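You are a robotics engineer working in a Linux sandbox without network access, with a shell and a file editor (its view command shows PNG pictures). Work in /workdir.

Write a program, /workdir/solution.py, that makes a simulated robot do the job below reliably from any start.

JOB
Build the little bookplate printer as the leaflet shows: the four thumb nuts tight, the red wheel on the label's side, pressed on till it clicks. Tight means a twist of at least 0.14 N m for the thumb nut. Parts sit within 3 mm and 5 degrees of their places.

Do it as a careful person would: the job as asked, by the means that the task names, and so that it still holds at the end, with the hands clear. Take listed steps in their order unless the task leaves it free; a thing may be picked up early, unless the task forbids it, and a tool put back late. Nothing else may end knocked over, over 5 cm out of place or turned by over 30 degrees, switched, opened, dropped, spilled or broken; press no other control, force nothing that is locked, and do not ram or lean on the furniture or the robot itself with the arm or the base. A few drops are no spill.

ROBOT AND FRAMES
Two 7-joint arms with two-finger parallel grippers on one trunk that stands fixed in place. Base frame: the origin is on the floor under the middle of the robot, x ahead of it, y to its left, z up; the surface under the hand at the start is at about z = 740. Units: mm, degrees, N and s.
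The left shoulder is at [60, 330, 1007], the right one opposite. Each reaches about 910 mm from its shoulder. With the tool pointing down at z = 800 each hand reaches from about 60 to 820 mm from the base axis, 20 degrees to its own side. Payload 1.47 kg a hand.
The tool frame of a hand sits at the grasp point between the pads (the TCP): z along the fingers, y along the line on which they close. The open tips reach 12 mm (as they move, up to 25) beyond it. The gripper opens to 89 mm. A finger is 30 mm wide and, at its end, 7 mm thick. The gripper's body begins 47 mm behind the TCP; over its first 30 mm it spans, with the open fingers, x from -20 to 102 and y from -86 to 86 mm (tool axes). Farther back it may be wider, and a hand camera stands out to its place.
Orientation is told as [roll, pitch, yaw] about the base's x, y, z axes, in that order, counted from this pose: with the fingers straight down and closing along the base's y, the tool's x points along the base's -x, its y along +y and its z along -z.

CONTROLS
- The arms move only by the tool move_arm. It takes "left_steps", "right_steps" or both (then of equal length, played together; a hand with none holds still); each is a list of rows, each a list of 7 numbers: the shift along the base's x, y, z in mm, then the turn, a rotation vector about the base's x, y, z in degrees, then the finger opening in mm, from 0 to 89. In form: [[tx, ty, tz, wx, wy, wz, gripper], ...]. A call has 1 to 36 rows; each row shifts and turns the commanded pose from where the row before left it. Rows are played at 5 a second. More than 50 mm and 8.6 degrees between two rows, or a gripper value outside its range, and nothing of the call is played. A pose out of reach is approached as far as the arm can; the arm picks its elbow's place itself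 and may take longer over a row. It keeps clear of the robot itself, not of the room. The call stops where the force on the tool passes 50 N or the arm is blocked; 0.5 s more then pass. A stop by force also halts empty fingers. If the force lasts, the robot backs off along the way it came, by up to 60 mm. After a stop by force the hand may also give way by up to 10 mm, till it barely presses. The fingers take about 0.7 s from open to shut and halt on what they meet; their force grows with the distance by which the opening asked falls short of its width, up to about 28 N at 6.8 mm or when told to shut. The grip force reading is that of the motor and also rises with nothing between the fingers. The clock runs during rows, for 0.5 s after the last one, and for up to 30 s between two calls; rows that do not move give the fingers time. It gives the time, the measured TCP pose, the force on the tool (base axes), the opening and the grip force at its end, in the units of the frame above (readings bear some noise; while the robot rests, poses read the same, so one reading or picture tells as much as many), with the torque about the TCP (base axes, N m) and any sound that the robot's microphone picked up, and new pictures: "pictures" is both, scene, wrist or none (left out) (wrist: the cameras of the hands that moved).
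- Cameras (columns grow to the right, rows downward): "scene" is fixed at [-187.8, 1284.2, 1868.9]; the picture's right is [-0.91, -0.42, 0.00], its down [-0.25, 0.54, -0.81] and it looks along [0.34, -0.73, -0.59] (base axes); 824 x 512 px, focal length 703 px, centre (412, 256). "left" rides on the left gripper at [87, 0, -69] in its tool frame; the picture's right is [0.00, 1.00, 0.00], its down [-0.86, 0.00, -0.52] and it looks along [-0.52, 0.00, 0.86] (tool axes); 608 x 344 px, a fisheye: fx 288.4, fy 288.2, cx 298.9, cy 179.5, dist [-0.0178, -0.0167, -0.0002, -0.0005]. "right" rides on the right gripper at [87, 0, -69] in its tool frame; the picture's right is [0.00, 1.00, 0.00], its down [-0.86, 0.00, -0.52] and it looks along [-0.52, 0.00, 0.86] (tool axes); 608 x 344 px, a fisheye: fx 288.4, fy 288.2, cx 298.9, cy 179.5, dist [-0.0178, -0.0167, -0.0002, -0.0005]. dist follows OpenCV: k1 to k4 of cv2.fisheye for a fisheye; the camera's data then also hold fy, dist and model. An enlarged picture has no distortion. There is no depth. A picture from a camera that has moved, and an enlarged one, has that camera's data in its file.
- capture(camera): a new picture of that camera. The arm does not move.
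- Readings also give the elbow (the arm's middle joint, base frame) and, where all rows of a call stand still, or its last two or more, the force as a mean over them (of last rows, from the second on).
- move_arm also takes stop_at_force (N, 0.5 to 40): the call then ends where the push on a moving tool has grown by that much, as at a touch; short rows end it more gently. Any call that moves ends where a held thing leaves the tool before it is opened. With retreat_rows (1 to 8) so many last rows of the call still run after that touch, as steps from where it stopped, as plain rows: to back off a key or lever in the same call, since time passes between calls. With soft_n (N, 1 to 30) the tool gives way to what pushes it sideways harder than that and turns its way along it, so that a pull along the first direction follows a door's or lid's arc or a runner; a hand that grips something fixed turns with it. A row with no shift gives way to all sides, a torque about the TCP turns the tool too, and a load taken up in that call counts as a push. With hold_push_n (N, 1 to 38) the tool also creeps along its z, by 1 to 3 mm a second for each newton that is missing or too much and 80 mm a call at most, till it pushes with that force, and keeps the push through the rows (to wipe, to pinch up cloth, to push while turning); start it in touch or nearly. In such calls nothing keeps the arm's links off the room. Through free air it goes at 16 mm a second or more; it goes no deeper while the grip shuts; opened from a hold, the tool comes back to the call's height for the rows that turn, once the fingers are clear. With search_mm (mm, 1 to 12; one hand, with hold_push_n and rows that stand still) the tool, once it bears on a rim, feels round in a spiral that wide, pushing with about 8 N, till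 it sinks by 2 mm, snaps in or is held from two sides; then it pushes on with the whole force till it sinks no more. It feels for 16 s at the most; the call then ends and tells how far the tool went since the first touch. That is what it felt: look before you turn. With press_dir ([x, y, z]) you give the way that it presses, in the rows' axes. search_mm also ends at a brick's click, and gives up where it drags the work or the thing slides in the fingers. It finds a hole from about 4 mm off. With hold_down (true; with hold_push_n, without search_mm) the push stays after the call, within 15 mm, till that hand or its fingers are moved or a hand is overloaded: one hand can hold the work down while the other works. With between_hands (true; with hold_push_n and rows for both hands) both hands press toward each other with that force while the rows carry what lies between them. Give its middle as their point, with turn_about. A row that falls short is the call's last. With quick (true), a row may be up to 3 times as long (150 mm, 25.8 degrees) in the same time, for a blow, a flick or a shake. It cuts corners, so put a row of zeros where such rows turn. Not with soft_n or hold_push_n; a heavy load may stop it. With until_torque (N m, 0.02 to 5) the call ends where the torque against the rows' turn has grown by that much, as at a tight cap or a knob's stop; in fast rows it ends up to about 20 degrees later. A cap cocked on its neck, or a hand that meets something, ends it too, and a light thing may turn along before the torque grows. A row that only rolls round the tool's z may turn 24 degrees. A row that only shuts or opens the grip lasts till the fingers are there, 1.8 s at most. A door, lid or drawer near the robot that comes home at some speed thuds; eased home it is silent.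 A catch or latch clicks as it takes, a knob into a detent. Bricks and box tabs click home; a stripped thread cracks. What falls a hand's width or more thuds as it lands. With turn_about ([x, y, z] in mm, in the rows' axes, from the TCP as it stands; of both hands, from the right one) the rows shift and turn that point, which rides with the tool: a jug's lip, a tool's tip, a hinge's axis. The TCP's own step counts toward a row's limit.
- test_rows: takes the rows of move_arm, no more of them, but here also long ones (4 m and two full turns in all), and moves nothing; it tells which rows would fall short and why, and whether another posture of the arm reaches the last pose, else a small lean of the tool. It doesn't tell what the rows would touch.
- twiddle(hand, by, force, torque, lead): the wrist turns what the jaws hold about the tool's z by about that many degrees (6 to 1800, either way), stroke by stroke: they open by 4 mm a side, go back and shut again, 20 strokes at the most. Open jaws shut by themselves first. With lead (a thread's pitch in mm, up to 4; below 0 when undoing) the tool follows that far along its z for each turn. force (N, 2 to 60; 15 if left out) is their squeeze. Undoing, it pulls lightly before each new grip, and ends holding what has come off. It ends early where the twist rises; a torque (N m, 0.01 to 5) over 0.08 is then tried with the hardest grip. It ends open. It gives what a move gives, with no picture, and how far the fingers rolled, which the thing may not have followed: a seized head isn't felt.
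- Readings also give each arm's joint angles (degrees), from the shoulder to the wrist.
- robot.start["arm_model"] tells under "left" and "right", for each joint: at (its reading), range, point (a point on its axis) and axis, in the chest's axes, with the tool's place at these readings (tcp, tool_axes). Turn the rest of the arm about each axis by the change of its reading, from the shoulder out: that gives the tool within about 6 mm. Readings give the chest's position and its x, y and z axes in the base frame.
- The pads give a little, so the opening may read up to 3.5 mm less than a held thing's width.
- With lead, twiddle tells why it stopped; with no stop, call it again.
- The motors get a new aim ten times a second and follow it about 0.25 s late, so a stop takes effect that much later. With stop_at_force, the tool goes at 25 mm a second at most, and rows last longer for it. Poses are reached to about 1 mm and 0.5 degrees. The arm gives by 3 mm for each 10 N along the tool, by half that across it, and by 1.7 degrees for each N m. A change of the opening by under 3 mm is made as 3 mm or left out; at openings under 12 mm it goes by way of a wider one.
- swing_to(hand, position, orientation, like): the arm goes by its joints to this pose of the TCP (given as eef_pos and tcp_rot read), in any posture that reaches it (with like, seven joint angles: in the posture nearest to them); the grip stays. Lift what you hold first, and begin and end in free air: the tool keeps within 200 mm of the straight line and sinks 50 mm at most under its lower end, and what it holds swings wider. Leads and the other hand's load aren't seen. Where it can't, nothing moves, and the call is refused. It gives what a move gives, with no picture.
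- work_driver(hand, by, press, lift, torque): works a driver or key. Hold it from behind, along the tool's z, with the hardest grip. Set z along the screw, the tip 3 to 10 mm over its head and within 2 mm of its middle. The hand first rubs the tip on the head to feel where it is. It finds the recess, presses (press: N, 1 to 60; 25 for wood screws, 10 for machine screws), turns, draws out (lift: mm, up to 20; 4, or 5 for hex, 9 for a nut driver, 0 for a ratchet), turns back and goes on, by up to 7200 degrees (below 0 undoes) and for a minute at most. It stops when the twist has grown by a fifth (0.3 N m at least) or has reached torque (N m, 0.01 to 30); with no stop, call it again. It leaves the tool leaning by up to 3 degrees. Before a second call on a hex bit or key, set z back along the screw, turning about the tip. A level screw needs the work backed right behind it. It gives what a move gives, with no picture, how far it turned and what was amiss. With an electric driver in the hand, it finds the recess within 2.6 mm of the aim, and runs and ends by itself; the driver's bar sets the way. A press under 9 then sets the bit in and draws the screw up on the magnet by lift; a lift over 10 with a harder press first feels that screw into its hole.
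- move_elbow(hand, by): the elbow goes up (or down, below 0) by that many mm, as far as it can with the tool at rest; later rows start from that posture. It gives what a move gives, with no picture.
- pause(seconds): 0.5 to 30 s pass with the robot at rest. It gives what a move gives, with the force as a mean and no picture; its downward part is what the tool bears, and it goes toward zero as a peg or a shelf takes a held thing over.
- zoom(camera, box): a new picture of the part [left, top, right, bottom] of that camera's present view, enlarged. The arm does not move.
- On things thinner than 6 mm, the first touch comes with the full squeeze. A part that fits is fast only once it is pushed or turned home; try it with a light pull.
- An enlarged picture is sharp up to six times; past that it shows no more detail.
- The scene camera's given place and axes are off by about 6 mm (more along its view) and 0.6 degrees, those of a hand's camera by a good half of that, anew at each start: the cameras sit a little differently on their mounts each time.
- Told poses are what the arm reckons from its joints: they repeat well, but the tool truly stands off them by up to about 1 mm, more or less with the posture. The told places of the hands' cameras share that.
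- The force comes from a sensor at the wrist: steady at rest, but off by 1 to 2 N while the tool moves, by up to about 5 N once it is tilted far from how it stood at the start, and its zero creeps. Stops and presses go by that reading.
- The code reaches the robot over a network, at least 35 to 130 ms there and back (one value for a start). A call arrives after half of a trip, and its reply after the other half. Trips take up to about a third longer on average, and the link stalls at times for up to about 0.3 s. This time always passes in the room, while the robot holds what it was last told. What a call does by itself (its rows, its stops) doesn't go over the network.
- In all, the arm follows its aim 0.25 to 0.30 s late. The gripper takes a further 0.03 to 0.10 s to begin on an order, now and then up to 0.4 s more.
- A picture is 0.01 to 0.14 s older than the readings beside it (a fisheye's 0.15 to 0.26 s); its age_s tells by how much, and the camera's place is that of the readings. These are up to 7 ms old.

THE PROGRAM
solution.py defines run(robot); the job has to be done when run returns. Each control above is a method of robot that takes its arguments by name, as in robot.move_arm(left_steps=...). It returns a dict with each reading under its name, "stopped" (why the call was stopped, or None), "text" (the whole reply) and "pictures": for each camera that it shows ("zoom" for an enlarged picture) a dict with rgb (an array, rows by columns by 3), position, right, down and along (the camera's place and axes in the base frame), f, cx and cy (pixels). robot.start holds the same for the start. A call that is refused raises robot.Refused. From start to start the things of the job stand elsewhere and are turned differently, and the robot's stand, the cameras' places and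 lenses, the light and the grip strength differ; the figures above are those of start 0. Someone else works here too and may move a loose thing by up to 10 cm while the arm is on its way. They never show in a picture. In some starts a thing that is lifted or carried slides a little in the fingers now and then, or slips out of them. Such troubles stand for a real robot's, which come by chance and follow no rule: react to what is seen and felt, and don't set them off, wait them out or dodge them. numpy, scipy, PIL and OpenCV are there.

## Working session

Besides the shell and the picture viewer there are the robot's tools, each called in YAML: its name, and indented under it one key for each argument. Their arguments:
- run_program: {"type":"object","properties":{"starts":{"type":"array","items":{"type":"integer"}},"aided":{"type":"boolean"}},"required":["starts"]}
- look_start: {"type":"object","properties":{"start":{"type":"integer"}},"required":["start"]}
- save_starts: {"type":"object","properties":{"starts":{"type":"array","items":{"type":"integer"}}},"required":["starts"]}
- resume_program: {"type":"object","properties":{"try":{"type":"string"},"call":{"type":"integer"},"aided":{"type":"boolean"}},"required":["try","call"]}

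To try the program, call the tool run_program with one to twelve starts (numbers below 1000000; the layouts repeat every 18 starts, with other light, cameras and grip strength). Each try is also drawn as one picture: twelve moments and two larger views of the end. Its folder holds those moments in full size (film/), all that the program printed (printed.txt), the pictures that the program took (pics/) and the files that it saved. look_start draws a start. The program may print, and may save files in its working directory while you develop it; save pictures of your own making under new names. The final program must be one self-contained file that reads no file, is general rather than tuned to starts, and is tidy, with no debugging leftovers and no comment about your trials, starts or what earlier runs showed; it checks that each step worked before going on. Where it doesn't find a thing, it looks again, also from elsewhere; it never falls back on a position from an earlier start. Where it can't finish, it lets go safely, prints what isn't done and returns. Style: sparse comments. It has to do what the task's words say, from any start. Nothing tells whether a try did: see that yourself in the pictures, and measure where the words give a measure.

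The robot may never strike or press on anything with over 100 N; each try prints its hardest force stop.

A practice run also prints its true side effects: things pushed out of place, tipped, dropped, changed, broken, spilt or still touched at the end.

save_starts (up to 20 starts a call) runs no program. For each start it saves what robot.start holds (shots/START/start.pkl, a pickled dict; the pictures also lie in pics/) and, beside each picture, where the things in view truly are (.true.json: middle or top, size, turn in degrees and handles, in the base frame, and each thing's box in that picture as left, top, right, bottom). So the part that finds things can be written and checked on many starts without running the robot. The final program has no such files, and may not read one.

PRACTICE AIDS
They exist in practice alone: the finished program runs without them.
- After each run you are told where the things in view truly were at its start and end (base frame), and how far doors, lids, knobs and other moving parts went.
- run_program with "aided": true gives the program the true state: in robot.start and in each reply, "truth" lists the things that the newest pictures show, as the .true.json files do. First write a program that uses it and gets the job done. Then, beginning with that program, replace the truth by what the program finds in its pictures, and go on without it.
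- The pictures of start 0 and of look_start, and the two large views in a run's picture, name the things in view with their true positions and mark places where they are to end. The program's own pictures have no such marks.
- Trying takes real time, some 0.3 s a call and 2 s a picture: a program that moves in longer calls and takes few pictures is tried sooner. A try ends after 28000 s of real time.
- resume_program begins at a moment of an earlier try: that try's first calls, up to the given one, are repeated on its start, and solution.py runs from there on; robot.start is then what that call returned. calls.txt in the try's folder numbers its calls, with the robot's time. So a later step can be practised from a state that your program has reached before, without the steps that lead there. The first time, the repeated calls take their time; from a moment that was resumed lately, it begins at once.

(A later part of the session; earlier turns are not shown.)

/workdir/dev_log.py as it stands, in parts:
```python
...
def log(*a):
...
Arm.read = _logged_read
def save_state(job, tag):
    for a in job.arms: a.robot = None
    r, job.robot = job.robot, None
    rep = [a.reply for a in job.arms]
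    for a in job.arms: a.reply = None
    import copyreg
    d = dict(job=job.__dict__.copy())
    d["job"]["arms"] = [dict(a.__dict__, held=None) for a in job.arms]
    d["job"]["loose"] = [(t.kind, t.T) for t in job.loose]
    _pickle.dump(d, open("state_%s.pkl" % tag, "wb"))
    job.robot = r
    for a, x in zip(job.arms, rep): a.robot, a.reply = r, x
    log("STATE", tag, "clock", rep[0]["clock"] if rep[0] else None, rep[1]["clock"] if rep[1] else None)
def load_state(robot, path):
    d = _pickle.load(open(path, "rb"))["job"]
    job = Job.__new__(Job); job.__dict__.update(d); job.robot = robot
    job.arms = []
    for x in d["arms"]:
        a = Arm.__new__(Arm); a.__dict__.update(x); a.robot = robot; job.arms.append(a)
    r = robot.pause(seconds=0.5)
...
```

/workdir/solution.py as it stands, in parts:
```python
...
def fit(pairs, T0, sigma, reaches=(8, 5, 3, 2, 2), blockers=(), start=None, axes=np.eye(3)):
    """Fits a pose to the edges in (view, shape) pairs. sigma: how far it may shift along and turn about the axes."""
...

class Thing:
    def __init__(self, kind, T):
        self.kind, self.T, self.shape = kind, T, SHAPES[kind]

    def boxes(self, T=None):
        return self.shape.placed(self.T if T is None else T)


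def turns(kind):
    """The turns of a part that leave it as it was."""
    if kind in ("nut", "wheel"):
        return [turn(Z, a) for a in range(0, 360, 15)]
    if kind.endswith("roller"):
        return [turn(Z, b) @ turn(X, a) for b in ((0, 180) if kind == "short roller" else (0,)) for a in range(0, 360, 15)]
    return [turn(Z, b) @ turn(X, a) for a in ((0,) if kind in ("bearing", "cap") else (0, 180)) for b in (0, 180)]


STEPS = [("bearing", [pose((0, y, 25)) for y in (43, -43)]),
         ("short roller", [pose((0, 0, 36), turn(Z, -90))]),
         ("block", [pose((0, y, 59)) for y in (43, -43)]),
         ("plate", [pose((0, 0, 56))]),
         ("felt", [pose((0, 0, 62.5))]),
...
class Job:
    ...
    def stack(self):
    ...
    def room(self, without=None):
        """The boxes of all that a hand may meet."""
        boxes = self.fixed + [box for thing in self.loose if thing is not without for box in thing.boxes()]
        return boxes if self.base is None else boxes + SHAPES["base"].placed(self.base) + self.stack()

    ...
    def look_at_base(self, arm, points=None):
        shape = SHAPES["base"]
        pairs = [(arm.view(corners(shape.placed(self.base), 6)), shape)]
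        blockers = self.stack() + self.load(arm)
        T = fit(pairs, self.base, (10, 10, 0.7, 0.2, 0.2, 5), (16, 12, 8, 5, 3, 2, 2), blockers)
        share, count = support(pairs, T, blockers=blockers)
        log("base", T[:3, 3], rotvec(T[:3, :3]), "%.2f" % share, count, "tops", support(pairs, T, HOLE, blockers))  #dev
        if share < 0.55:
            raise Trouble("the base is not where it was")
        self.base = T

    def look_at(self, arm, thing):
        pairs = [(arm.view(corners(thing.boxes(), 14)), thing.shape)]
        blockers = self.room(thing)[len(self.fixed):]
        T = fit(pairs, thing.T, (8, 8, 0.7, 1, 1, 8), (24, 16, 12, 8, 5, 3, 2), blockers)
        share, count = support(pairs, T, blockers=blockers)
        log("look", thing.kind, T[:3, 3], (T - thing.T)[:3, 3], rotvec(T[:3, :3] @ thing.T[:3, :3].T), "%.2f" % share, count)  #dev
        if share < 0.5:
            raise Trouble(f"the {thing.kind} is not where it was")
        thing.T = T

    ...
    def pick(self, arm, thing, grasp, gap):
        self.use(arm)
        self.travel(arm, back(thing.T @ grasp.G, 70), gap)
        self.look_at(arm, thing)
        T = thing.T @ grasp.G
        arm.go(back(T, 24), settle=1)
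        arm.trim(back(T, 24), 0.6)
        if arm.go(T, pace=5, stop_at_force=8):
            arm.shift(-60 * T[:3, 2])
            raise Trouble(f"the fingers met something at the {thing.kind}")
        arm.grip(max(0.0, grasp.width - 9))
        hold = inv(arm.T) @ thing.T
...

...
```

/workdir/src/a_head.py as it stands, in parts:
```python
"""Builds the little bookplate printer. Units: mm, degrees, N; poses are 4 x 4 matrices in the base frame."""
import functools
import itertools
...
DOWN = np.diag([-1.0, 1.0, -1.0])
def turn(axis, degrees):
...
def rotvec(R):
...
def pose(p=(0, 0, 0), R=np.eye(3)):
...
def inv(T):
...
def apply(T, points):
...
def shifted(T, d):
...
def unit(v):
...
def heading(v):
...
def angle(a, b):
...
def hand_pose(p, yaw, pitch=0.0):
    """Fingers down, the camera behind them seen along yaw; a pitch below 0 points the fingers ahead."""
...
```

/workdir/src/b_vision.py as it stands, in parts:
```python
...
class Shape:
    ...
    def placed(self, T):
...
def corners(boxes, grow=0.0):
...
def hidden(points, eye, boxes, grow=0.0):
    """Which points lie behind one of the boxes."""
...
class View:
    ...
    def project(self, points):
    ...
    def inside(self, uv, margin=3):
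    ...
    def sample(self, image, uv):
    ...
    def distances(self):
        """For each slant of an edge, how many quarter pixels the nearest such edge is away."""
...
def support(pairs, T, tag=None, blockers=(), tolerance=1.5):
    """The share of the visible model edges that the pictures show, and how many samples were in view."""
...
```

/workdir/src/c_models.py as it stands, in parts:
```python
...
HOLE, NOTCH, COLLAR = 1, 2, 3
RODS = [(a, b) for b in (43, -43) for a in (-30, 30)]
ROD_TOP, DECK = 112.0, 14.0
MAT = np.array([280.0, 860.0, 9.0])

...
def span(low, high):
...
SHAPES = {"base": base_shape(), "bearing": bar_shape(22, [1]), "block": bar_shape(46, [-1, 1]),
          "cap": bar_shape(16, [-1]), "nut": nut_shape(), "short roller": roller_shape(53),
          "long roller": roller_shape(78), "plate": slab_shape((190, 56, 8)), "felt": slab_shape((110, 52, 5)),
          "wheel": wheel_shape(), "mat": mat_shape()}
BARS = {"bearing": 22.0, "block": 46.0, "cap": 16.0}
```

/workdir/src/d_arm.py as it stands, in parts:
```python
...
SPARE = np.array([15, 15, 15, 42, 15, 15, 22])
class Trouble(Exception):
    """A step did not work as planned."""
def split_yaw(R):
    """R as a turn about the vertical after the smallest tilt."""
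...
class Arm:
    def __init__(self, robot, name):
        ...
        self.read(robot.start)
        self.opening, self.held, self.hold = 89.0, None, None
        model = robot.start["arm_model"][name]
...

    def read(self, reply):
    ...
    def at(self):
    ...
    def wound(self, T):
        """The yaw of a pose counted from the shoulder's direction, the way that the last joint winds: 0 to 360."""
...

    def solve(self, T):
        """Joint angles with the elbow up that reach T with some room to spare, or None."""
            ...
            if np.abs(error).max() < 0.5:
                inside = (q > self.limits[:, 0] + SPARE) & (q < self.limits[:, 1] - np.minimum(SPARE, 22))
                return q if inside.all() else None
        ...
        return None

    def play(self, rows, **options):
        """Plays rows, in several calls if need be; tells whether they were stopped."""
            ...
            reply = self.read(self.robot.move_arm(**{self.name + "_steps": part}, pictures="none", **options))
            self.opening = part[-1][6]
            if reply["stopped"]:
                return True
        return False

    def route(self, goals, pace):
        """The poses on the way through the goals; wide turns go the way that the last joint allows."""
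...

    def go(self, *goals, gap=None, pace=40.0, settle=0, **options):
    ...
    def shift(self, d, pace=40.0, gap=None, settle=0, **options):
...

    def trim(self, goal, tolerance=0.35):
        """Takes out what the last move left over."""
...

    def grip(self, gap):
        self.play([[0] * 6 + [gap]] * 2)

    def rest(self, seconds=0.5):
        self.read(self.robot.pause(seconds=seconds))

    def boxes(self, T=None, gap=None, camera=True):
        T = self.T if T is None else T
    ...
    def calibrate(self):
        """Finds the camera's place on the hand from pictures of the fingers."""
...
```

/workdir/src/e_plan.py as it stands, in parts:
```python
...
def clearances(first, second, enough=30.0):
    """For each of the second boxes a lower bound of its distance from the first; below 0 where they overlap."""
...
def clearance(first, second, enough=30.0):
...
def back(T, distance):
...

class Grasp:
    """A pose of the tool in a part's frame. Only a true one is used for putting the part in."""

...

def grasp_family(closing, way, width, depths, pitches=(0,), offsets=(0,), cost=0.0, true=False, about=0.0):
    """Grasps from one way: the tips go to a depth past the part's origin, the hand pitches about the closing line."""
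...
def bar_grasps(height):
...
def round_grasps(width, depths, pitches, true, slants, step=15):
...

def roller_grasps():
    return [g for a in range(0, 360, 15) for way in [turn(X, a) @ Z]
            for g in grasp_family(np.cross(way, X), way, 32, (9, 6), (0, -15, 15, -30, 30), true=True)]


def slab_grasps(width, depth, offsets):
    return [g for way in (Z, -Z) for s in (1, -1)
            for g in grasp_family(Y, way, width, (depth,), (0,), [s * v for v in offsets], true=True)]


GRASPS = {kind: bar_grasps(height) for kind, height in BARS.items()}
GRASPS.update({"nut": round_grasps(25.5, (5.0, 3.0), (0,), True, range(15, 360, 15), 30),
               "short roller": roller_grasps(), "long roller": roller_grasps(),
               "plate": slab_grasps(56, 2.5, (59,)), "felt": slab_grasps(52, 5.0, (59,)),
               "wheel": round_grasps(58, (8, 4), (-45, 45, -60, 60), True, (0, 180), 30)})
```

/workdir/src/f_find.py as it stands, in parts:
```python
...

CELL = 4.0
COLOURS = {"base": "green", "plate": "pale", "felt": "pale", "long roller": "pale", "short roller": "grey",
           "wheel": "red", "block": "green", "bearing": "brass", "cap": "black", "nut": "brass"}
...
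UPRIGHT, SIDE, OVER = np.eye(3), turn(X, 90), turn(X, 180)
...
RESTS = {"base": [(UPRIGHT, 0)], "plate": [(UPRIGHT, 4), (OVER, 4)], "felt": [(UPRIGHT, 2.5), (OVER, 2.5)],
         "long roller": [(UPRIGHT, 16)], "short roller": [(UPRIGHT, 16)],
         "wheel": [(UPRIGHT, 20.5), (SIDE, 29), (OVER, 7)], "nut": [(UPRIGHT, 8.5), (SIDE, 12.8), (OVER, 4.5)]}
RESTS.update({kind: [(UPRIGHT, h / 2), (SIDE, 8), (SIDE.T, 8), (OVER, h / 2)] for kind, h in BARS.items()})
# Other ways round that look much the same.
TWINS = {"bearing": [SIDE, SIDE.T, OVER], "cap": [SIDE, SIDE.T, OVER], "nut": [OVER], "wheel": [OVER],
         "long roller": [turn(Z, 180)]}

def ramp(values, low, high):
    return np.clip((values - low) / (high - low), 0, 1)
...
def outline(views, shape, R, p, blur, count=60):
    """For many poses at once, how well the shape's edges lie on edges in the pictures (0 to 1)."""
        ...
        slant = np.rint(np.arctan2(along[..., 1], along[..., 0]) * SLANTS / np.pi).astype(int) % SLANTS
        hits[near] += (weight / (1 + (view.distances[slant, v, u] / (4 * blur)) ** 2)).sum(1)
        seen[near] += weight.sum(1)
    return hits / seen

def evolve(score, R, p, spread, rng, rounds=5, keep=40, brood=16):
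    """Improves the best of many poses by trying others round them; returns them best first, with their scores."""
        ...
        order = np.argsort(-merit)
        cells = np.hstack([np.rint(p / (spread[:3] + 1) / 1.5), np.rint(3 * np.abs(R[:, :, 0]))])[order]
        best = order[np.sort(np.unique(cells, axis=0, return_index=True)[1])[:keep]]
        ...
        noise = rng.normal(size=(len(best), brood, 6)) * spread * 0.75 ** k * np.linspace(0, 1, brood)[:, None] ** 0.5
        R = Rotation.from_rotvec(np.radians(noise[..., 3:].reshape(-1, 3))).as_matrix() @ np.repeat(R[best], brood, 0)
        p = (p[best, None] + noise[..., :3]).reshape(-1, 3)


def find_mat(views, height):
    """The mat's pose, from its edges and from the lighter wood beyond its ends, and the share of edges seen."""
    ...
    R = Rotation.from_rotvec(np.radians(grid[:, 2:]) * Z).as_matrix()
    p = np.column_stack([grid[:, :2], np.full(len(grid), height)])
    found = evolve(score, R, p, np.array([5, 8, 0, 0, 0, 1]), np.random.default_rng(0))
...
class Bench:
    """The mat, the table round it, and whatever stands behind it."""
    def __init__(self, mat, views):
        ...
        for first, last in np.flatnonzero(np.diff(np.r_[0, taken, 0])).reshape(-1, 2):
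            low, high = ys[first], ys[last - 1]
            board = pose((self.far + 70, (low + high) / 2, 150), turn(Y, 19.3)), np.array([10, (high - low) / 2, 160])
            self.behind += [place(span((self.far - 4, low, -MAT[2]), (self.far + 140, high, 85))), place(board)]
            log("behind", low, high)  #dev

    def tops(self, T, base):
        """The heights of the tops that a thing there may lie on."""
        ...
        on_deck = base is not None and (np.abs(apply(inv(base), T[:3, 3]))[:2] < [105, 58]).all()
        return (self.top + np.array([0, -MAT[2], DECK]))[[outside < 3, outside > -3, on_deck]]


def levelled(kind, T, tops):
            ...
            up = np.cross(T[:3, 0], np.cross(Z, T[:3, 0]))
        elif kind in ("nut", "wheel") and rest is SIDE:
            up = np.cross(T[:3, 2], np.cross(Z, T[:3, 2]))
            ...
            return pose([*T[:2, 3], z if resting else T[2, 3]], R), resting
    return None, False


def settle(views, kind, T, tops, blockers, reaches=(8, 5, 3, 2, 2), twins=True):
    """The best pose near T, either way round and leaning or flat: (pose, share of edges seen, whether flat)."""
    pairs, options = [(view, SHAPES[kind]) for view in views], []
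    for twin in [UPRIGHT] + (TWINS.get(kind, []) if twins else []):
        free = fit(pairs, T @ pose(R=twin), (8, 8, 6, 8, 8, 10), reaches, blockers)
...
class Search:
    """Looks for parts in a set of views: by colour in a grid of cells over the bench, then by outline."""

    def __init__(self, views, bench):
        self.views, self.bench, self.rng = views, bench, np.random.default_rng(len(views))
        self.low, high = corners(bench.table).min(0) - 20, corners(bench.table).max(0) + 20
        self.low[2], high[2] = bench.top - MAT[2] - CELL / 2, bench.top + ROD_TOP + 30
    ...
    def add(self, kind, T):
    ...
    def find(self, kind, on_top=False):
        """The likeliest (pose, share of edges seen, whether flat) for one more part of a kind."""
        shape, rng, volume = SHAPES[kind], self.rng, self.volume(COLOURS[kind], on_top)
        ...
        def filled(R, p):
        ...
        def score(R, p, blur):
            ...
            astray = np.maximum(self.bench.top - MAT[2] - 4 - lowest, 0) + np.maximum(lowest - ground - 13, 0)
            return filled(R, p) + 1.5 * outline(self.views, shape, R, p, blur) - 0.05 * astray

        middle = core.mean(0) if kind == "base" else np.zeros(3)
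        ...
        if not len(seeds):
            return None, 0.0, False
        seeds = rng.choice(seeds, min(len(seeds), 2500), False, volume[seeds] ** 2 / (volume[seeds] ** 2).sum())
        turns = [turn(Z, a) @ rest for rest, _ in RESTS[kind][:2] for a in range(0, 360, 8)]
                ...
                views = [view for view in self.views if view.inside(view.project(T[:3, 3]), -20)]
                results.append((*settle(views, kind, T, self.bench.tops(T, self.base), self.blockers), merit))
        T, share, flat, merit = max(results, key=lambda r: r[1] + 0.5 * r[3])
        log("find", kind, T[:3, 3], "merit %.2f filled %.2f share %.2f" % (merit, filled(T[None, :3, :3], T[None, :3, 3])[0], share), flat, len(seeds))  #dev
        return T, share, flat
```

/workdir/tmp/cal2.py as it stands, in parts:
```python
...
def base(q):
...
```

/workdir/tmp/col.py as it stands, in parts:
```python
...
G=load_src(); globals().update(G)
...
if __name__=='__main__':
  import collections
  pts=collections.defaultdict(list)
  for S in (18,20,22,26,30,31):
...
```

```bash
cd /workdir && grep -n -A22 "===== nut 0" runs/017_start37/log.txt | tail -n 9 | cut -c1-250; grep -n -B1 "twiddled" runs/017_start37/log.txt | cut -c1-420 | head -14; grep -n -E "pushed|touch|pulled" -B1 runs/018_start37/log.txt | cut -c1-260 | head -20
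```

```text
312-    339.9 l [577.5 -30.1 898.3] yaw 149.6 [-0.2  0.2] F [ 0.1 -0.4 -0.4] M [ 0.05 -0.01  0.02] gap 24.8 q [ 10  40  36  79 -24  68  18] 
313-  view 42 left [577.5 -30.1 898.3] 24.8
314-in hand nut [ 0.84 -0.04 -1.42] [-0.03  0.47 -0.  ] 0.80 67
315-  view 43 left [577.5 -30.1 898.3] 24.8
316-base [534.69 -60.29 749.03] [  0.06   0.02 -90.15] 0.92 293 tops (0.8428639862044104, 29)
317-    341.1 l [577.  -30.  890.6] yaw 149.6 [-0.  -0.3] F [-0.1 -0.7 -0.1] M [ 0.09 -0.04  0.01] gap 24.8 q [ 10  41  36  79 -24  68  18] 
318-    342.5 l [577.5 -29.7 883.6] yaw 149.7 [-0.  -0.3] F [ 0.3 -0.8  0.4] M [ 0.05 -0.02  0.01] gap 24.0 q [ 10  41  36  80 -24  67  18] stopped in row 4 (left hand): the force on the tool changed by as much as was asked; the commanded pose now li
319-touch True [0.66 0.43 8.91]
320-    405.5 l [577.9 -30.5 878.6] yaw -30.5 [ 1.2 -0.2] F [-0.1 -0.4  0.4] M [ 0.05 -0.04  0.01] gap 37.3 q [   6   44   43   80  -32   68 -158] fingers rolled: 1080.0 | strokes: 7
320-    405.5 l [577.9 -30.5 878.6] yaw -30.5 [ 1.2 -0.2] F [-0.1 -0.4  0.4] M [ 0.05 -0.04  0.01] gap 37.3 q [   6   44   43   80  -32   68 -158] fingers rolled: 1080.0 | strokes: 7
321:twiddled [ 1.06 -0.37  3.91] strokes: 7 {'stopped': None, 'clock': 405.5, 'fingers rolled': 1080.0, 'strokes': 7, 'truth': [{'name': 'printer base', 'centre': [535.0, -60.0, 805.0], 'size': [210.0, 116.0, 112.0], 'yaw': -90.0, 'tilt': 0, 'foot_top_z': [749.0, 861.0]}, {'name': 'lower bearing', 'centre': [492.0, -61.0, 774.0], 'size': [84.0, 16.0, 22.0], 'yaw': -90.0, 'tilt': 0, 'foot_top_z': [763.0, 785.0]}, {'na
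--
323-    466.5 l [578.3 -30.2 875.9] yaw -30.3 [ 1.1 -0.1] F [ 0.  -0.4  0.5] M [ 0.05 -0.04  0.01] gap 37.3 q [   7   43   40   80  -30   68 -159] fingers rolled: 900.0 | strokes: 6
324:twiddled [ 1.46 -0.07  1.21] strokes: 6 {'stopped': None, 'clock': 466.5, 'fingers rolled': 900.0, 'strokes': 6, 'truth': [{'name': 'printer base', 'centre': [535.0, -60.0, 805.0], 'size': [210.0, 116.0, 112.0], 'yaw': -90.0, 'tilt': 0, 'foot_top_z': [749.0, 861.0]}, {'name': 'lower bearing', 'centre': [492.0, -61.0, 774.0], 'size': [84.0, 16.0, 22.0], 'yaw': -90.0, 'tilt': 0, 'foot_top_z': [763.0, 785.0]}, {'nam
--
326-    490.9 l [577.9 -30.4 875.1] yaw 21.1 [ 0.4 -1.2] F [-0.2 -0.5  0.6] M [ 0.07 -0.04  0.01] gap 36.5 q [  13   40   31   81  -23   65 -111] fingers rolled: 139.0 | strokes: 3 | stopped: the twist at the wrist rose to the torque asked for
327:twiddled [ 1.06 -0.27  0.41] stopped: the twist at the wrist rose to the torque asked for {'stopped': 'the twist at the wrist rose to the torque asked for', 'clock': 490.9, 'fingers rolled': 139.0, 'strokes': 3, 'truth': [{'name': 'printer base', 'centre': [535.0, -60.0, 805.0], 'size': [210.0, 116.0, 112.0], 'yaw': -90.0, 'tilt': 0, 'foot_top_z': [749.0, 861.0]}, {'name': 'lower bearing', 'centre': [492.0, -61.0
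--
358-    580.3 l [578.7 -89.8 878.6] yaw -35.5 [ 0.7 -0.6] F [-0.5 -0.5  0.7] M [ 0.07 -0.1   0.03] gap 37.3 q [  17   50   39   66  -31   72 -162] fingers rolled: 1040.0 | strokes: 7
359:twiddled [1.09 0.8  4.61] strokes: 7 {'stopped': None, 'clock': 580.3, 'fingers rolled': 1040.0, 'strokes': 7, 'truth': [{'name': 'printer base', 'centre': [535.0, -60.0, 805.0], 'size': [210.0, 116.0, 112.0], 'yaw': -90.0, 'tilt': 0, 'foot_top_z': [749.0, 861.0]}, {'name': 'lower bearing', 'centre': [492.0, -61.0, 774.0], 'size': [84.0, 16.0, 22.0], 'yaw': -90.0, 'tilt': 0, 'foot_top_z': [763.0, 785.0]}, {'name'
--
361-    641.9 l [577.4 -90.  875. ] yaw -35.9 [ 0.9 -0.4] F [-0.3 -0.2  0.8] M [ 0.02 -0.08  0.01] gap 37.3 q [  18   50   37   66  -30   72 -162] fingers rolled: 900.0 | strokes: 6
362:twiddled [-0.21  0.6   1.01] strokes: 6 {'stopped': None, 'clock': 641.9, 'fingers rolled': 900.0, 'strokes': 6, 'truth': [{'name': 'printer base', 'centre': [535.0, -60.0, 805.0], 'size': [210.0, 116.0, 112.0], 'yaw': -90.0, 'tilt': 0, 'foot_top_z': [749.0, 861.0]}, {'name': 'lower bearing', 'centre': [492.0, -61.0, 774.0], 'size': [84.0, 16.0, 22.0], 'yaw': -90.0, 'tilt': 0, 'foot_top_z': [763.0, 785.0]}, {'nam
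27-    357.1 r [431.2 -63.1 838.3] yaw -6.0 [ 16.6 -44.2] F [1.5 2.4 0.2] M [-0.23  0.22 -0.2 ] gap 57.5 q [ -46   11   83  148 -123   29  -25] stopped in row 5 (right hand): the force on the tool changed by as much as was asked; the commanded pose now lies on
28:touch True [ 0.31 -0.22 21.68]
29:    368.1 r [442.7 -60.7 840.9] yaw -7.2 [ 17.36 -42.84] F [ 1.3  1.1 -2.5] M [-0.24  0.24 -0.23] gap 57.5 q [ -43   13   79  146 -121   28  -28] the right tool went since the first touch: [0.4, 2.2, 2.5] | stopped in row 6 (right hand): it sank and bears a
30:pushed 8 [-3.11 -0.23 10.34] [ 1.3  1.1 -2.5]  -150.0] | the right tool went since the first touch: [0.4, 2.2, 2.5] | chest position: [-0.0, 0.1, 1007.0] | chest axes: [[1.0, 0.0, 0.0], [0.0, 1.0, 0.0001], [0.0, -0.0001, 1.0]] | stopped in row 6 (right hand
31-    369.9 r [443.5 -60.3 839.6] yaw -6.8 [ 17.03 -42.39] F [-14.4  -4.1   4. ] M [-0.3   0.33 -0.28] gap 57.5 q [ -42   14   78  145 -121   28  -30] 
32:pushed 14 [-2.42 -1.51  9.64] [-14.4  -4.1   4. ] nger_force: 27.8 | right_joint angles: [-42.0, 13.7, 77.9, 145.2, -120.7, 28.1, -29.6] | right_elbow: [154.1, -345.2, 1288.9] | right joints allow a turn about the tool's z of: [260.0, -150.0] | chest positi
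33-    371.7 r [444.9 -60.7 839.2] yaw -6.7 [ 16.99 -42.18] F [-18.6  -7.1   7.1] M [-0.32  0.39 -0.24] gap 57.5 q [ -42   14   77  145 -121   28  -30] heard: snap
34:pushed 20 [-1.84 -1.54  8.29] [-18.6  -7.1   7.1] 27.5 | right_joint angles: [-41.8, 14.0, 77.3, 145.0, -120.6, 27.9, -30.2] | right_elbow: [155.1, -346.9, 1288.0] | right joints allow a turn about the tool's z of: [260.0, -150.0] | chest position: [-0.5, 0
35-    373.5 r [446.2 -60.5 839.1] yaw -6.5 [ 16.88 -41.86] F [-25.   -8.2   7.3] M [-0.29  0.44 -0.28] gap 57.5 q [ -41   15   77  145 -120   28  -31] 
36:pushed 26 [-1.88 -1.8   7.05] [-25.   -8.2   7.3] ger_force: 27.2 | right_joint angles: [-41.3, 14.6, 76.6, 144.6, -120.3, 27.7, -31.2] | right_elbow: [157.9, -348.0, 1288.1] | right joints allow a turn about the tool's z of: [260.0, -150.0] | chest positio
37-    374.7 r [446.2 -60.4 839.3] yaw -6.7 [ 17.01 -42.08] F [-14.6  -4.5   2. ] M [-0.24  0.47 -0.15] gap 57.5 q [ -41   14   77  145 -121   28  -30] 
38:pulled [-2.11 -1.7   7.  ] [-14.6  -4.5   2. ]
```

```bash
cd /workdir && python3 - <<'EOF'
p='src/f_find.py'; s=open(p).read()
# evolve with axes, outline with blur in mm
s=s.replace("def evolve(score, R, p, spread, rng, rounds=5, keep=40, brood=16):","def evolve(score, R, p, spread, rng, axes=np.eye(3), rounds=5, keep=40, brood=16):")
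s=s.replace("np.radians(noise[..., 3:].reshape(-1, 3))).as_matrix()","np.radians(noise[..., 3:].reshape(-1, 3) @ axes.T)).as_matrix()")
s=s.replace("p = (p[best, None] + noise[..., :3]).reshape(-1, 3)","p = (p[best, None] + noise[..., :3] @ axes.T).reshape(-1, 3)")
s=s.replace("np.rint(p / (spread[:3] + 1) / 1.5)","np.rint(p / spread[:3].max() / 1.5)")
s=s.replace('''        hits[near] += (weight / (1 + (view.distances[slant, v, u] / (4 * blur)) ** 2)).sum(1)
''','''        width = 4 * blur * max(1, 0.6 * view.f / np.linalg.norm(view.eye - p[0]))
        hits[near] += (weight / (1 + (view.distances[slant, v, u] / width) ** 2)).sum(1)
''')
s=s.replace('''def find_mat(''','''def guesses(view, shape, T, spread, axes=np.eye(3)):
    """T and a few poses round it where the outline suits the picture."""
    rng, spread = np.random.default_rng(0), np.asarray(spread, float)
    noise = rng.normal(size=(1500, 6)) * spread
    R, p = Rotation.from_rotvec(np.radians(noise[:, 3:] @ axes.T)).as_matrix() @ T[:3, :3], T[:3, 3] + noise[:, :3] @ axes.T
    found = evolve(lambda R, p, blur: outline([view], shape, R, p, blur, 120), R, p, spread / 3, rng, axes)
    return [T] + [U for U, _ in found[:5:2]]


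def track(view, shape, T, spread, sigma, blockers=(), axes=np.eye(3)):
    """The pose near T that one picture shows, and the share of its edges seen."""
    pairs, best = [(view, shape)], (T, 0.0)
    for k, start in enumerate(guesses(view, shape, T, spread, axes)):
        U = fit(pairs, T, sigma, (12, 8, 5, 3, 2, 2), blockers, start, axes)
        share, count = support(pairs, U, blockers=blockers)
        share *= min(1, count / 25)
        if share > best[1] + 0.03 * (k > 0):
            best = U, share
    return best


def find_mat(''')
s=s.replace('''            low, high = ys[first], ys[last - 1]
            board = pose((self.far + 70, (low + high) / 2, 150), turn(Y, 19.3)), np.array([10, (high - low) / 2, 160])
            self.behind += [place(span((self.far - 4, low, -MAT[2]), (self.far + 140, high, 85))), place(board)]
''','''            low, high = ys[first], ys[last - 1]
            if high - low > 90:
                board = pose((self.far + 70, (low + high) / 2, 150), turn(Y, 19.3)), np.array([10, (high - low) / 2, 170])
                front = self.far + (40 if abs(high - low - LEAFLET) < 50 else -4)
                self.behind += [place(span((front, low, -MAT[2]), (self.far + 140, high, 85))), place(board)]
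''')
s=s.replace('''CELL = 4.0
''','''CELL, TABLE, LEAFLET = 4.0, 740.0, 440.0
''')
s=s.replace("def find_mat(views, height):","def find_mat(views):").replace("np.full(len(grid), height)","np.full(len(grid), TABLE + MAT[2])")
s=s.replace('''    def tops(self, T, base):''','''    def tops(self, kind, T, base):''')
s=s.replace('''        return (self.top + np.array([0, -MAT[2], DECK]))[[outside < 3, outside > -3, on_deck]]
''','''        tops = self.top + np.array([0, -MAT[2], DECK, SPACERS.get(kind, 0)])
        return tops[[outside < 3, outside > -3, on_deck, outside < 0 and not on_deck]]
''')
s=s.replace("self.bench.tops(T, self.base)","self.bench.tops(kind, T, self.base)")
s=s.replace('''# Other ways round''','''# The heights of the battens and cradles that some parts are laid out on.
SPACERS = {"plate": 8, "felt": 8, "long roller": 2, "short roller": 2}
# Other ways round''')
s=s.replace("def settle(views, kind, T, tops, blockers, reaches=(8, 5, 3, 2, 2), twins=True):","def settle(views, kind, T, tops, blockers, reaches=(8, 5, 3, 2, 2)):")
s=s.replace("[UPRIGHT] + (TWINS.get(kind, []) if twins else [])","[UPRIGHT] + TWINS.get(kind, [])")
s=s.replace('''    def __init__(self, views, bench):
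        self.views, self.bench, self.rng = views, bench, np.random.default_rng(len(views))
''','''    def __init__(self, views, bench, doubts, rng):
        self.views, self.bench, self.doubts, self.rng = views, bench, doubts, rng
''')
s=s.replace('''            return filled(R, p) + 1.5 * outline(self.views, shape, R, p, blur) - 0.05 * astray
''','''            doubt = sum(np.linalg.norm(p - spot, axis=1) < 15 for what, spot in self.doubts if what == kind)
            return filled(R, p) + 1.5 * outline(self.views, shape, R, p, blur) - 0.05 * astray - 0.15 * doubt
''')
s=s.replace('''        """The likeliest (pose, share of edges seen, whether flat) for one more part of a kind."""''','''        """One more part of a kind, or None. With on_top it may lie on something of its own colour."""''')
s=s.replace("            return None, 0.0, False\n","            return None\n")
s=s.replace('''        return T, share, flat
''','''        return Thing(kind, T, flat) if share > 0.42 and merit > 0.9 else None
''')
s=s.replace('''def ramp(''','''class Thing:
    def __init__(self, kind, T, flat=True):
        self.kind, self.shape = kind, SHAPES[kind]
        self.lay(T, flat)

    def lay(self, T, flat):
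        """Sets the pose; a round part is turned about its axis till its y is level."""
        R = T[:3, :3]
        if self.kind.endswith("roller") and abs(R[2, 0]) < 0.99:
            y = unit(np.cross(Z, R[:, 0]))
            R = np.stack([R[:, 0], y, np.cross(R[:, 0], y)], 1)
        elif self.kind in ROUND:
            y = unit(np.cross(Z, R[:, 2]) if abs(R[2, 2]) < 0.999 else np.cross(R[:, 2], X))
            R = np.stack([np.cross(y, R[:, 2]), y, R[:, 2]], 1)
        self.T, self.flat = pose(T[:3, 3], R), flat

    def boxes(self, T=None):
        return self.shape.placed(self.T if T is None else T)


def ramp(''')
s=s.replace('kind in ("nut", "wheel")','kind in ROUND')
open(p,'w').write(s)

p='src/c_models.py'; s=open(p).read()
s+='ROUND = ("nut", "wheel")\n'
open(p,'w').write(s)

p='src/e_plan.py'; s=open(p).read()
a=s.index("def roller_grasps")
s=s[:a]+'''def roller_grasps():
    return [g for a in (0, 15, -15, 30, -30, 45, -45) for way in [turn(X, a) @ -Z]
            for g in grasp_family(np.cross(way, X), way, 32, (9, 6), (0, -15, 15, -30, 30), true=True)]


def slab_grasps(width, depths):
    return [g for way in (Z, -Z) for offsets, true in (((59, 48), True), ((-59, -48), True), ((0, 25, -25), False))
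            for g in grasp_family(Y, way, width, depths, (0, -15, 15), offsets, true=true)]


GRASPS = {kind: bar_grasps(height) for kind, height in BARS.items()}
GRASPS.update({"nut": round_grasps(25.5, (5.0, 3.0), (0,), True, range(15, 360, 15), 30),
               "short roller": roller_grasps(), "long roller": roller_grasps(),
               "plate": slab_grasps(56, (2.5,)), "felt": slab_grasps(52, (5.0, 1.4)),
               "wheel": round_grasps(58, (8, 4), (-45, 45, -60, 60, -90, 90, -80, 80), True, (0, 135, 180, 225), 30)})
SUPPORTS = [[g for g in grasp_family(Y, -Z, 68, (-36,), (0, -15, 15, -30, 30), (s * 68,), about=-36)] for s in (-1, 1)]
'''
open(p,'w').write(s)

p='src/d_arm.py'; s=open(p).read()
s=s.replace('''            self.opening = part[-1][6]
            if reply["stopped"]:
''','''            self.opening = part[-1][6]
            self.feel()
            if reply["stopped"]:
''')
s=s.replace('''    def route(''','''    def feel(self):
        if self.held and self.gap < self.width - 5.5:
            kind, self.held = self.held.kind, None
            raise Trouble(f"the {kind} slipped out of the fingers")

    def route(''')
s=s.replace("self.opening, self.held, self.hold = 89.0, None, None","self.opening, self.held, self.hold, self.width = 89.0, None, None, 0.0")
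a=s.index("    def trim("); b=s.index("    def grip(")
s=s[:a]+'''    def press(self, force, way=-Z, rows=2, **options):
        self.play([[0] * 6 + [self.opening]] * rows, hold_push_n=force, press_dir=[float(v) for v in way], **options)

    def swing(self, T):
        """Goes to a pose in the usual posture."""
        q, angles = self.solve(T), Rotation.from_matrix(T[:3, :3] @ DOWN).as_euler("xyz", degrees=True)
        try:
            self.read(self.robot.swing_to(hand=self.name, position=T[:3, 3].tolist(), orientation=angles.tolist(),
                                          **({} if q is None else {"like": q.tolist()})))
        except self.robot.Refused:
            self.go(T)

    def off(self, T):
        """How far the tool is from a pose, in mm or degrees."""
        return max(np.linalg.norm(T[:3, 3] - self.at), np.linalg.norm(rotvec(T[:3, :3] @ self.T[:3, :3].T)))

'''+s[b:]
s=s.replace('''        self.read(self.robot.pause(seconds=seconds))
''','''        self.read(self.robot.pause(seconds=seconds))
        self.feel()
''')
open(p,'w').write(s)
EOF
cat > src/g_job.py <<'EOF'


# ---------------------------------------------------------------- looking, moving and handling

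class Workshop:
    """What is known of the bench, and the ways to look at it and to move things on it."""

    def __init__(self, robot):
        self.robot, self.rng = robot, np.random.default_rng(1)
        self.arms = [Arm(robot, "left"), Arm(robot, "right")]
        self.bench = self.base = None
        self.loose, self.built, self.spacers, self.doubts, self.memo = [], [], [], [], {}

    def printer(self):
        parts = [("base", np.eye(4))] + self.built if self.base is not None else []
        return [box for kind, place in parts for box in SHAPES[kind].placed(self.base @ place)]

    def things(self, without=None):
        return self.printer() + [box for thing in self.loose if thing is not without for box in thing.boxes()]

    def room(self, without=None):
        """The boxes of all that a hand may meet."""
        return self.bench.solid + self.bench.behind + self.things(without)

    def load(self, arm, T=None):
        return arm.held.boxes((arm.T if T is None else T) @ arm.hold) if arm.held else []

    def travel(self, arm, goal, gap=None, settle=2):
        """Goes to a pose through free air, no higher than need be."""
        gap, room, best = arm.opening if gap is None else gap, self.room(), (math.inf, [])
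        free = lambda T: clearances(arm.boxes(T, arm.gap if arm.held else max(gap, arm.gap)) + self.load(arm, T), room, 16)
        needed, straight = np.minimum(free(arm.T), free(goal)) - 1, [arm.T] + arm.route([goal], 35)
        for pull in (0, 60, 130):
            poses, heights, failed = [], [], 0
            for k, T in enumerate(straight):
                inward = unit((arm.shoulder - T[:3, 3]) * [1, 1, 0])
                T = shifted(T, pull * math.sin(math.pi * k / (len(straight) - 1)) * inward)
                if arm.held and k < len(straight) - 1:
                    T[2, 3] = min(T[2, 3], arm.at[2])
                while T[2, 3] < 1160 and (free(T) < needed).any():
                    T[2, 3] += 10
                poses.append(T)
                heights.append(T[2, 3])
            raised = np.where(np.array(heights) > [T[2, 3] + 1 for T in straight], heights, 0) if not arm.held else heights
            heights = np.maximum(heights, np.maximum(np.r_[raised[1:], 0], np.r_[0, raised[:-1]]))
            heights = np.minimum(np.maximum.accumulate(heights), np.maximum.accumulate(heights[::-1])[::-1])
            for k, T in enumerate(poses):
                T[2, 3] = heights[k]
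                failed += T[2, 3] >= 1160 or (k % 2 == 1 and arm.solve(T, 0.4) is None)
            cost = max(heights) - max(arm.at[2], goal[2, 3]) + 0.5 * pull + 100 * failed
            best = min(best, (cost, poses), key=lambda option: option[0])
            if cost < 30:
                break
        log("travel", arm.name, goal[:3, 3], "cost %.0f" % best[0], "top %.0f" % max(T[2, 3] for T in best[1]))  #dev
        if arm.go(*best[1], goal, gap=gap, settle=settle) or arm.off(goal) > (5 if settle else 30):
            raise Trouble("the arm did not get there")

    def park(self, arm):
        home = hand_pose((330, 480 * arm.side, 1060), 90 * arm.side)
        if arm.off(home) > 20:
            try:
                self.travel(arm, home, settle=1)
            except Trouble:
                arm.shift(max(0, 1050 - arm.at[2]) * Z)
            if arm.off(home) > 20 or np.abs(arm.joints - arm.solve(home)).max() > 50:
                arm.swing(home)

    def use(self, arm):
        self.park(self.arms[1 - self.arms.index(arm)])

    def gaze(self, point, yaws, slant=33, distance=250):
        """Brings a hand's camera to look down at a point along one of the yaws; gives the arm, or None."""
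        arms = sorted(self.arms, key=lambda arm: np.linalg.norm(point - arm.shoulder))
        for yaw, arm in itertools.product(yaws, arms):
            T = hand_pose((0, 0, 0), yaw, 31 - slant)
            T[:3, 3] = point - T[:3, :3] @ (distance * arm.camera[:3, 2] + arm.camera[:3, 3])
            if 25 < arm.wound(T) < 335 and clearance(arm.boxes(T, 89), self.room()) > 15 and arm.solve(T) is not None:
                self.use(arm)
                self.travel(arm, T, 89)
                return arm
        return None

    def tiles(self, extra=False):
        """Pictures all along the mat, and on request some more all round the printer."""
        views = []
        for arm in sorted(self.arms, key=lambda arm: -arm.side * (arm.at[1] - 480 * arm.side), reverse=True):
            self.use(arm)
            for k, y in enumerate((-120, 0, 120, 240, 360)):
                point, T = apply(self.bench.mat, (0, y * arm.side, 0)), hand_pose((0, 0, 0), 90 * arm.side, 12)
                T[:3, 3] = point + (50 if (k + extra) % 2 else -50, 0, 340) - T[:3, :3] @ arm.camera[:3, 3]
                while arm.solve(T) is None and T[0, 3] > 250:
                    T[0, 3] -= 15
                self.travel(arm, T, 89)
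                views.append(arm.view([point + (a, b * arm.side, 0) for a in (-190, 190) for b in (-40, 200)]))
        for yaw in (-15, 40, -50, 110, -110) if extra and self.base is not None else ():
            arm = self.gaze(apply(self.base, (0, 0, 40)), (yaw, yaw + 20, yaw - 20), 45, 300)
            if arm:
                views.append(arm.view(corners(self.printer(), 60)))
        return views

    def survey(self, views=None, needed=None):
        """Finds the base and all parts that are not built in; looks again if one of the needed kinds is missing."""
        views = views or self.tiles()
        for again in (False, True):
            search = Search(views, self.bench, self.doubts, self.rng)
            self.find_base(search)
            for kind, place in self.built:
                search.add(kind, self.base @ place)
            self.loose, missing = [], set()
            for kind in COLOURS if self.base is not None else ():
                for _ in range(len(dict(STEPS).get(kind, [])) - [k for k, _ in self.built].count(kind)):
                    thing = search.find(kind) or (search.find(kind, on_top=True) if again and kind in needed else None)
                    if thing:
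                        self.loose.append(thing)
                        search.add(kind, thing.T)
                    else:
                        missing.add(kind)
            needed = needed or list(COLOURS)
            if again or (self.base is not None and not missing & set(needed)):
                break
            views = views + self.tiles(extra=True)
        if self.base is None:
            raise Trouble("the base was not found")

    def find_base(self, search):
        if self.base is not None:
            pairs, blockers = [(view, SHAPES["base"]) for view in search.views], self.printer()[len(SHAPES["base"].boxes):]
            T = fit(pairs, self.base, (8, 8, 3, 0.02, 0.02, 5), blockers=blockers)
            if support(pairs, T, blockers=blockers)[0] > 0.48:
                T[2, 3] = self.bench.top
                self.base = T if np.abs(T - self.base)[:3, 3].max() > 4 else self.base
                return search.add("base", self.base)
        found = search.find("base")
        if found:
            same = self.base is None or found.T[:3, 1] @ self.base[:3, 1] > 0
            self.base = found.T @ pose(R=turn(Z, 0 if same else 180))
        if self.base is not None:
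            search.add("base", self.base)

    def look_at_base(self, arm, spread=4):
        shape = SHAPES["base"]
        view, blockers = arm.view(corners(shape.placed(self.base), 6)), self.things()[len(shape.boxes):] + self.load(arm)
        T, share = track(view, shape, self.base, (spread, spread, 0, 0, 0, spread / 3), (10, 10, 0.3, 0.1, 0.1, 5), blockers)
        log("base", T[:3, 3], rotvec(T[:3, :3]), "%.2f" % share, "tops", support([(view, shape)], T, HOLE, blockers))  #dev
        if share < 0.5:
            raise Trouble("the base is not where it was")
        self.base = pose([*T[:2, 3], self.bench.top], turn(Z, heading(T[:3, 0])))
        return view

    def look_at(self, arm, thing):
        extent = corners(thing.boxes(), 14)
        view = arm.view(np.vstack([extent, corners([(pose(thing.T[:3, 3]), np.array([45, 45, 0]))])]))
        blockers, tops = self.things(thing), self.bench.tops(thing.kind, thing.T, self.base)
        spread = (4, 4, 0.5, 1, 1, 4) if thing.flat else (4, 4, 2, 4, 4, 4)
        T = track(view, thing.shape, thing.T, spread, (8, 8, 2, 4, 4, 8), blockers)[0]
        T, share, flat = settle([view], thing.kind, T, tops, blockers, (16, 12, 8, 5, 3, 2))
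        log("look", thing.kind, T[:3, 3], (T - thing.T)[:3, 3], rotvec(T[:3, :3] @ thing.T[:3, :3].T), "%.2f" % share, flat)  #dev
        if share < 0.5:
            self.doubts.append((thing.kind, thing.T[:3, 3]))
            raise Trouble(f"the {thing.kind} is not where it was")
        thing.lay(T, flat)

    def look_in_hand(self, arm):
        thing, T0 = arm.held, arm.T @ arm.hold
        view = arm.view(corners(thing.boxes(T0), 12))
        T, share = track(view, thing.shape, T0, (3, 0, 3, 0, 5, 0), (3, 0.3, 1.5, 0.7, 4, 0.7), axes=arm.T[:3, :3])
        hold = inv(arm.T) @ T
        log("in hand", thing.kind, (hold - arm.hold)[:3, 3], rotvec(hold[:3, :3] @ arm.hold[:3, :3].T), "%.2f" % share)  #dev
        if share < 0.45:
            raise Trouble(f"the {thing.kind} lies oddly in the fingers")
        arm.hold = hold

    def fits(self, arm, T, width, room, way):
        """The cost and the opening for working at a pose, or None; way(T) gives the other poses that the hand takes."""
        if T[2, 2] > -0.4 or not 24 < arm.wound(T) < 336:
            return None
        key = arm.name, np.rint(T * [20, 20, 20, 2]).astype(int).tobytes(), width, way
        if key not in self.memo:
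            self.memo[key], poses = None, way(T)
            for spare in (14, 8, 5):
                gap = min(89.0, width + spare)
                clear = clearance(arm.boxes(T, gap), room, 8)
                for P in poses + [back(T, 20), back(T, 45)]:
                    clear = min(clear, clearance(arm.boxes(P, gap), room, 8)) if clear > 0.8 else clear
                if clear > 0.8:
                    q = arm.solve(T)
                    if q is not None and all(arm.solve(P, 0.7) is not None for P in (back(T, 60), poses[0], poses[-1])):
                        strain = 0.1 * angle(T[:3, 2], -Z) + abs(q[6]) / 100 + max(0, 70 - q[3]) / 8
                        self.memo[key] = 6 / clear + 0.3 * (14 - spare) + strain, gap
                    break
        return self.memo[key]

    def plan(self, thing, goals, way, room, true=True):
        """The cheapest way to take a thing to one of the goals, or None."""
        best, lift = None, clear_of_rods if self.on_printer(thing.T) else upward
        if true and thing.kind == "nut" and not thing.flat:
            return None
        for grasp, arm in itertools.product(sorted(GRASPS[thing.kind], key=lambda g: g.cost), self.arms):
            bound = best.cost - grasp.cost if best else math.inf
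            usable = [goal for goal in goals if goal[2, :3] @ grasp.G[:3, 2] < -0.4] if bound > 1.5 and (grasp.true or not true) else []
            taking = usable and self.fits(arm, thing.T @ grasp.G, grasp.width, room, lift)
            for goal in usable if taking and taking[0] < bound else ():
                putting = self.fits(arm, goal @ grasp.G, grasp.width, room, way)
                if putting and (not best or grasp.cost + taking[0] + putting[0] < best.cost):
                    best = Plan(grasp.cost + taking[0] + putting[0], thing, arm, grasp, goal, taking[1], putting[1])
        return best

    def on_printer(self, T):
        return (np.abs(apply(inv(self.base), T[:3, 3]))[:2] < [125, 85]).all()

    def reach(self, arm, T, gap):
        """Brings the open fingers from close by to a grasp."""
        arm.go(back(T, 24), gap=gap, settle=1)
        if arm.go(T, pace=5, stop_at_force=8) and arm.off(T) > 2.5:
            raise Trouble("the fingers met something")

    def pick(self, plan):
        """Takes the thing up. False if a close look shows that the plan does not suit it."""
        _, thing, arm, grasp, _, gap, _ = plan
        self.use(arm)
        self.travel(arm, back(thing.T @ grasp.G, 70), gap)
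        before, flat = thing.T @ grasp.G, thing.flat
        self.look_at(arm, thing)
        T, room, self.memo = thing.T @ grasp.G, self.room(thing), {}
        taking = self.fits(arm, T, grasp.width, room, upward)
        if not taking or np.abs(rotvec(T[:3, :3] @ before[:3, :3].T)).max() > 10 or (flat and not thing.flat):
            return False
        self.reach(arm, T, taking[1])
        arm.grip(grasp.width - 9)
        if abs(arm.gap - grasp.width + 1) > 4:
            arm.grip(taking[1])
            raise Trouble(f"the fingers missed the {thing.kind}")
        arm.hold = inv(grasp.G)
        arm.hold[[0, 2], 3] = (inv(arm.T) @ thing.T)[[0, 2], 3]
        arm.held, arm.width = thing, grasp.width
        self.loose.remove(thing)
        if not self.withdraw(arm):
            raise Trouble(f"the {thing.kind} is stuck")
        return True

    def withdraw(self, arm):
        """Lifts what the hand holds clear of its place."""
        room, T, out = self.room(), arm.T @ arm.hold, -arm.T[:3, 2]
        rise = self.bench.top + ROD_TOP + 12 - corners(self.load(arm))[:, 2].min() if self.on_printer(T) else 28
        moves = [max(rise, 15) * Z, 45 * out, 45 * unit(out * [1, 1, 0]) + 3 * Z]
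        before = np.minimum(clearances(self.load(arm), room), 0)
        rubs = [min((clearances(arm.held.boxes(shifted(T, k * d)), room) - before).min() for k in (0.15, 0.3, 0.5, 0.75, 1)) for d in moves]
        move = moves[0] if rubs[0] > -3 or (arm.held.kind in BARS and T[2, 2] ** 2 > 0.9) else moves[int(np.argmax(rubs))]
        return not arm.shift(move, pace=15, stop_at_force=22)

    def let_go(self, arm, gap, distance=45):
        arm.held = None
        arm.grip(gap)
        arm.shift(-distance * arm.T[:3, 2], pace=20, settle=2)

    def spots(self, thing, keep_free=()):
        """Some roomy places on the mat near a thing."""
        others = self.things(thing) + self.bench.behind + self.spacers + list(keep_free)
        grid = apply(self.bench.mat, list(itertools.product(range(-90, 91, 20), range(-380, 381, 20), [0])))
        space = clearances(others, [(pose(p + 20 * Z), np.array([1, 1, 20.0])) for p in grid], 90)
        stretch = np.min([np.linalg.norm((grid - arm.shoulder)[:, :2], axis=1) for arm in self.arms], 0)
        merit = space - 0.06 * np.linalg.norm(grid - thing.T[:3, 3], axis=1) - 0.15 * np.abs(stretch - 470)
        spots = []
        for p in grid[np.argsort(-merit)]:
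            if len(spots) < 5 and all(np.linalg.norm(p - q) > 70 for q in spots):
                spots.append(p)
        return spots

    def layings(self, thing, rests, keep_free=()):
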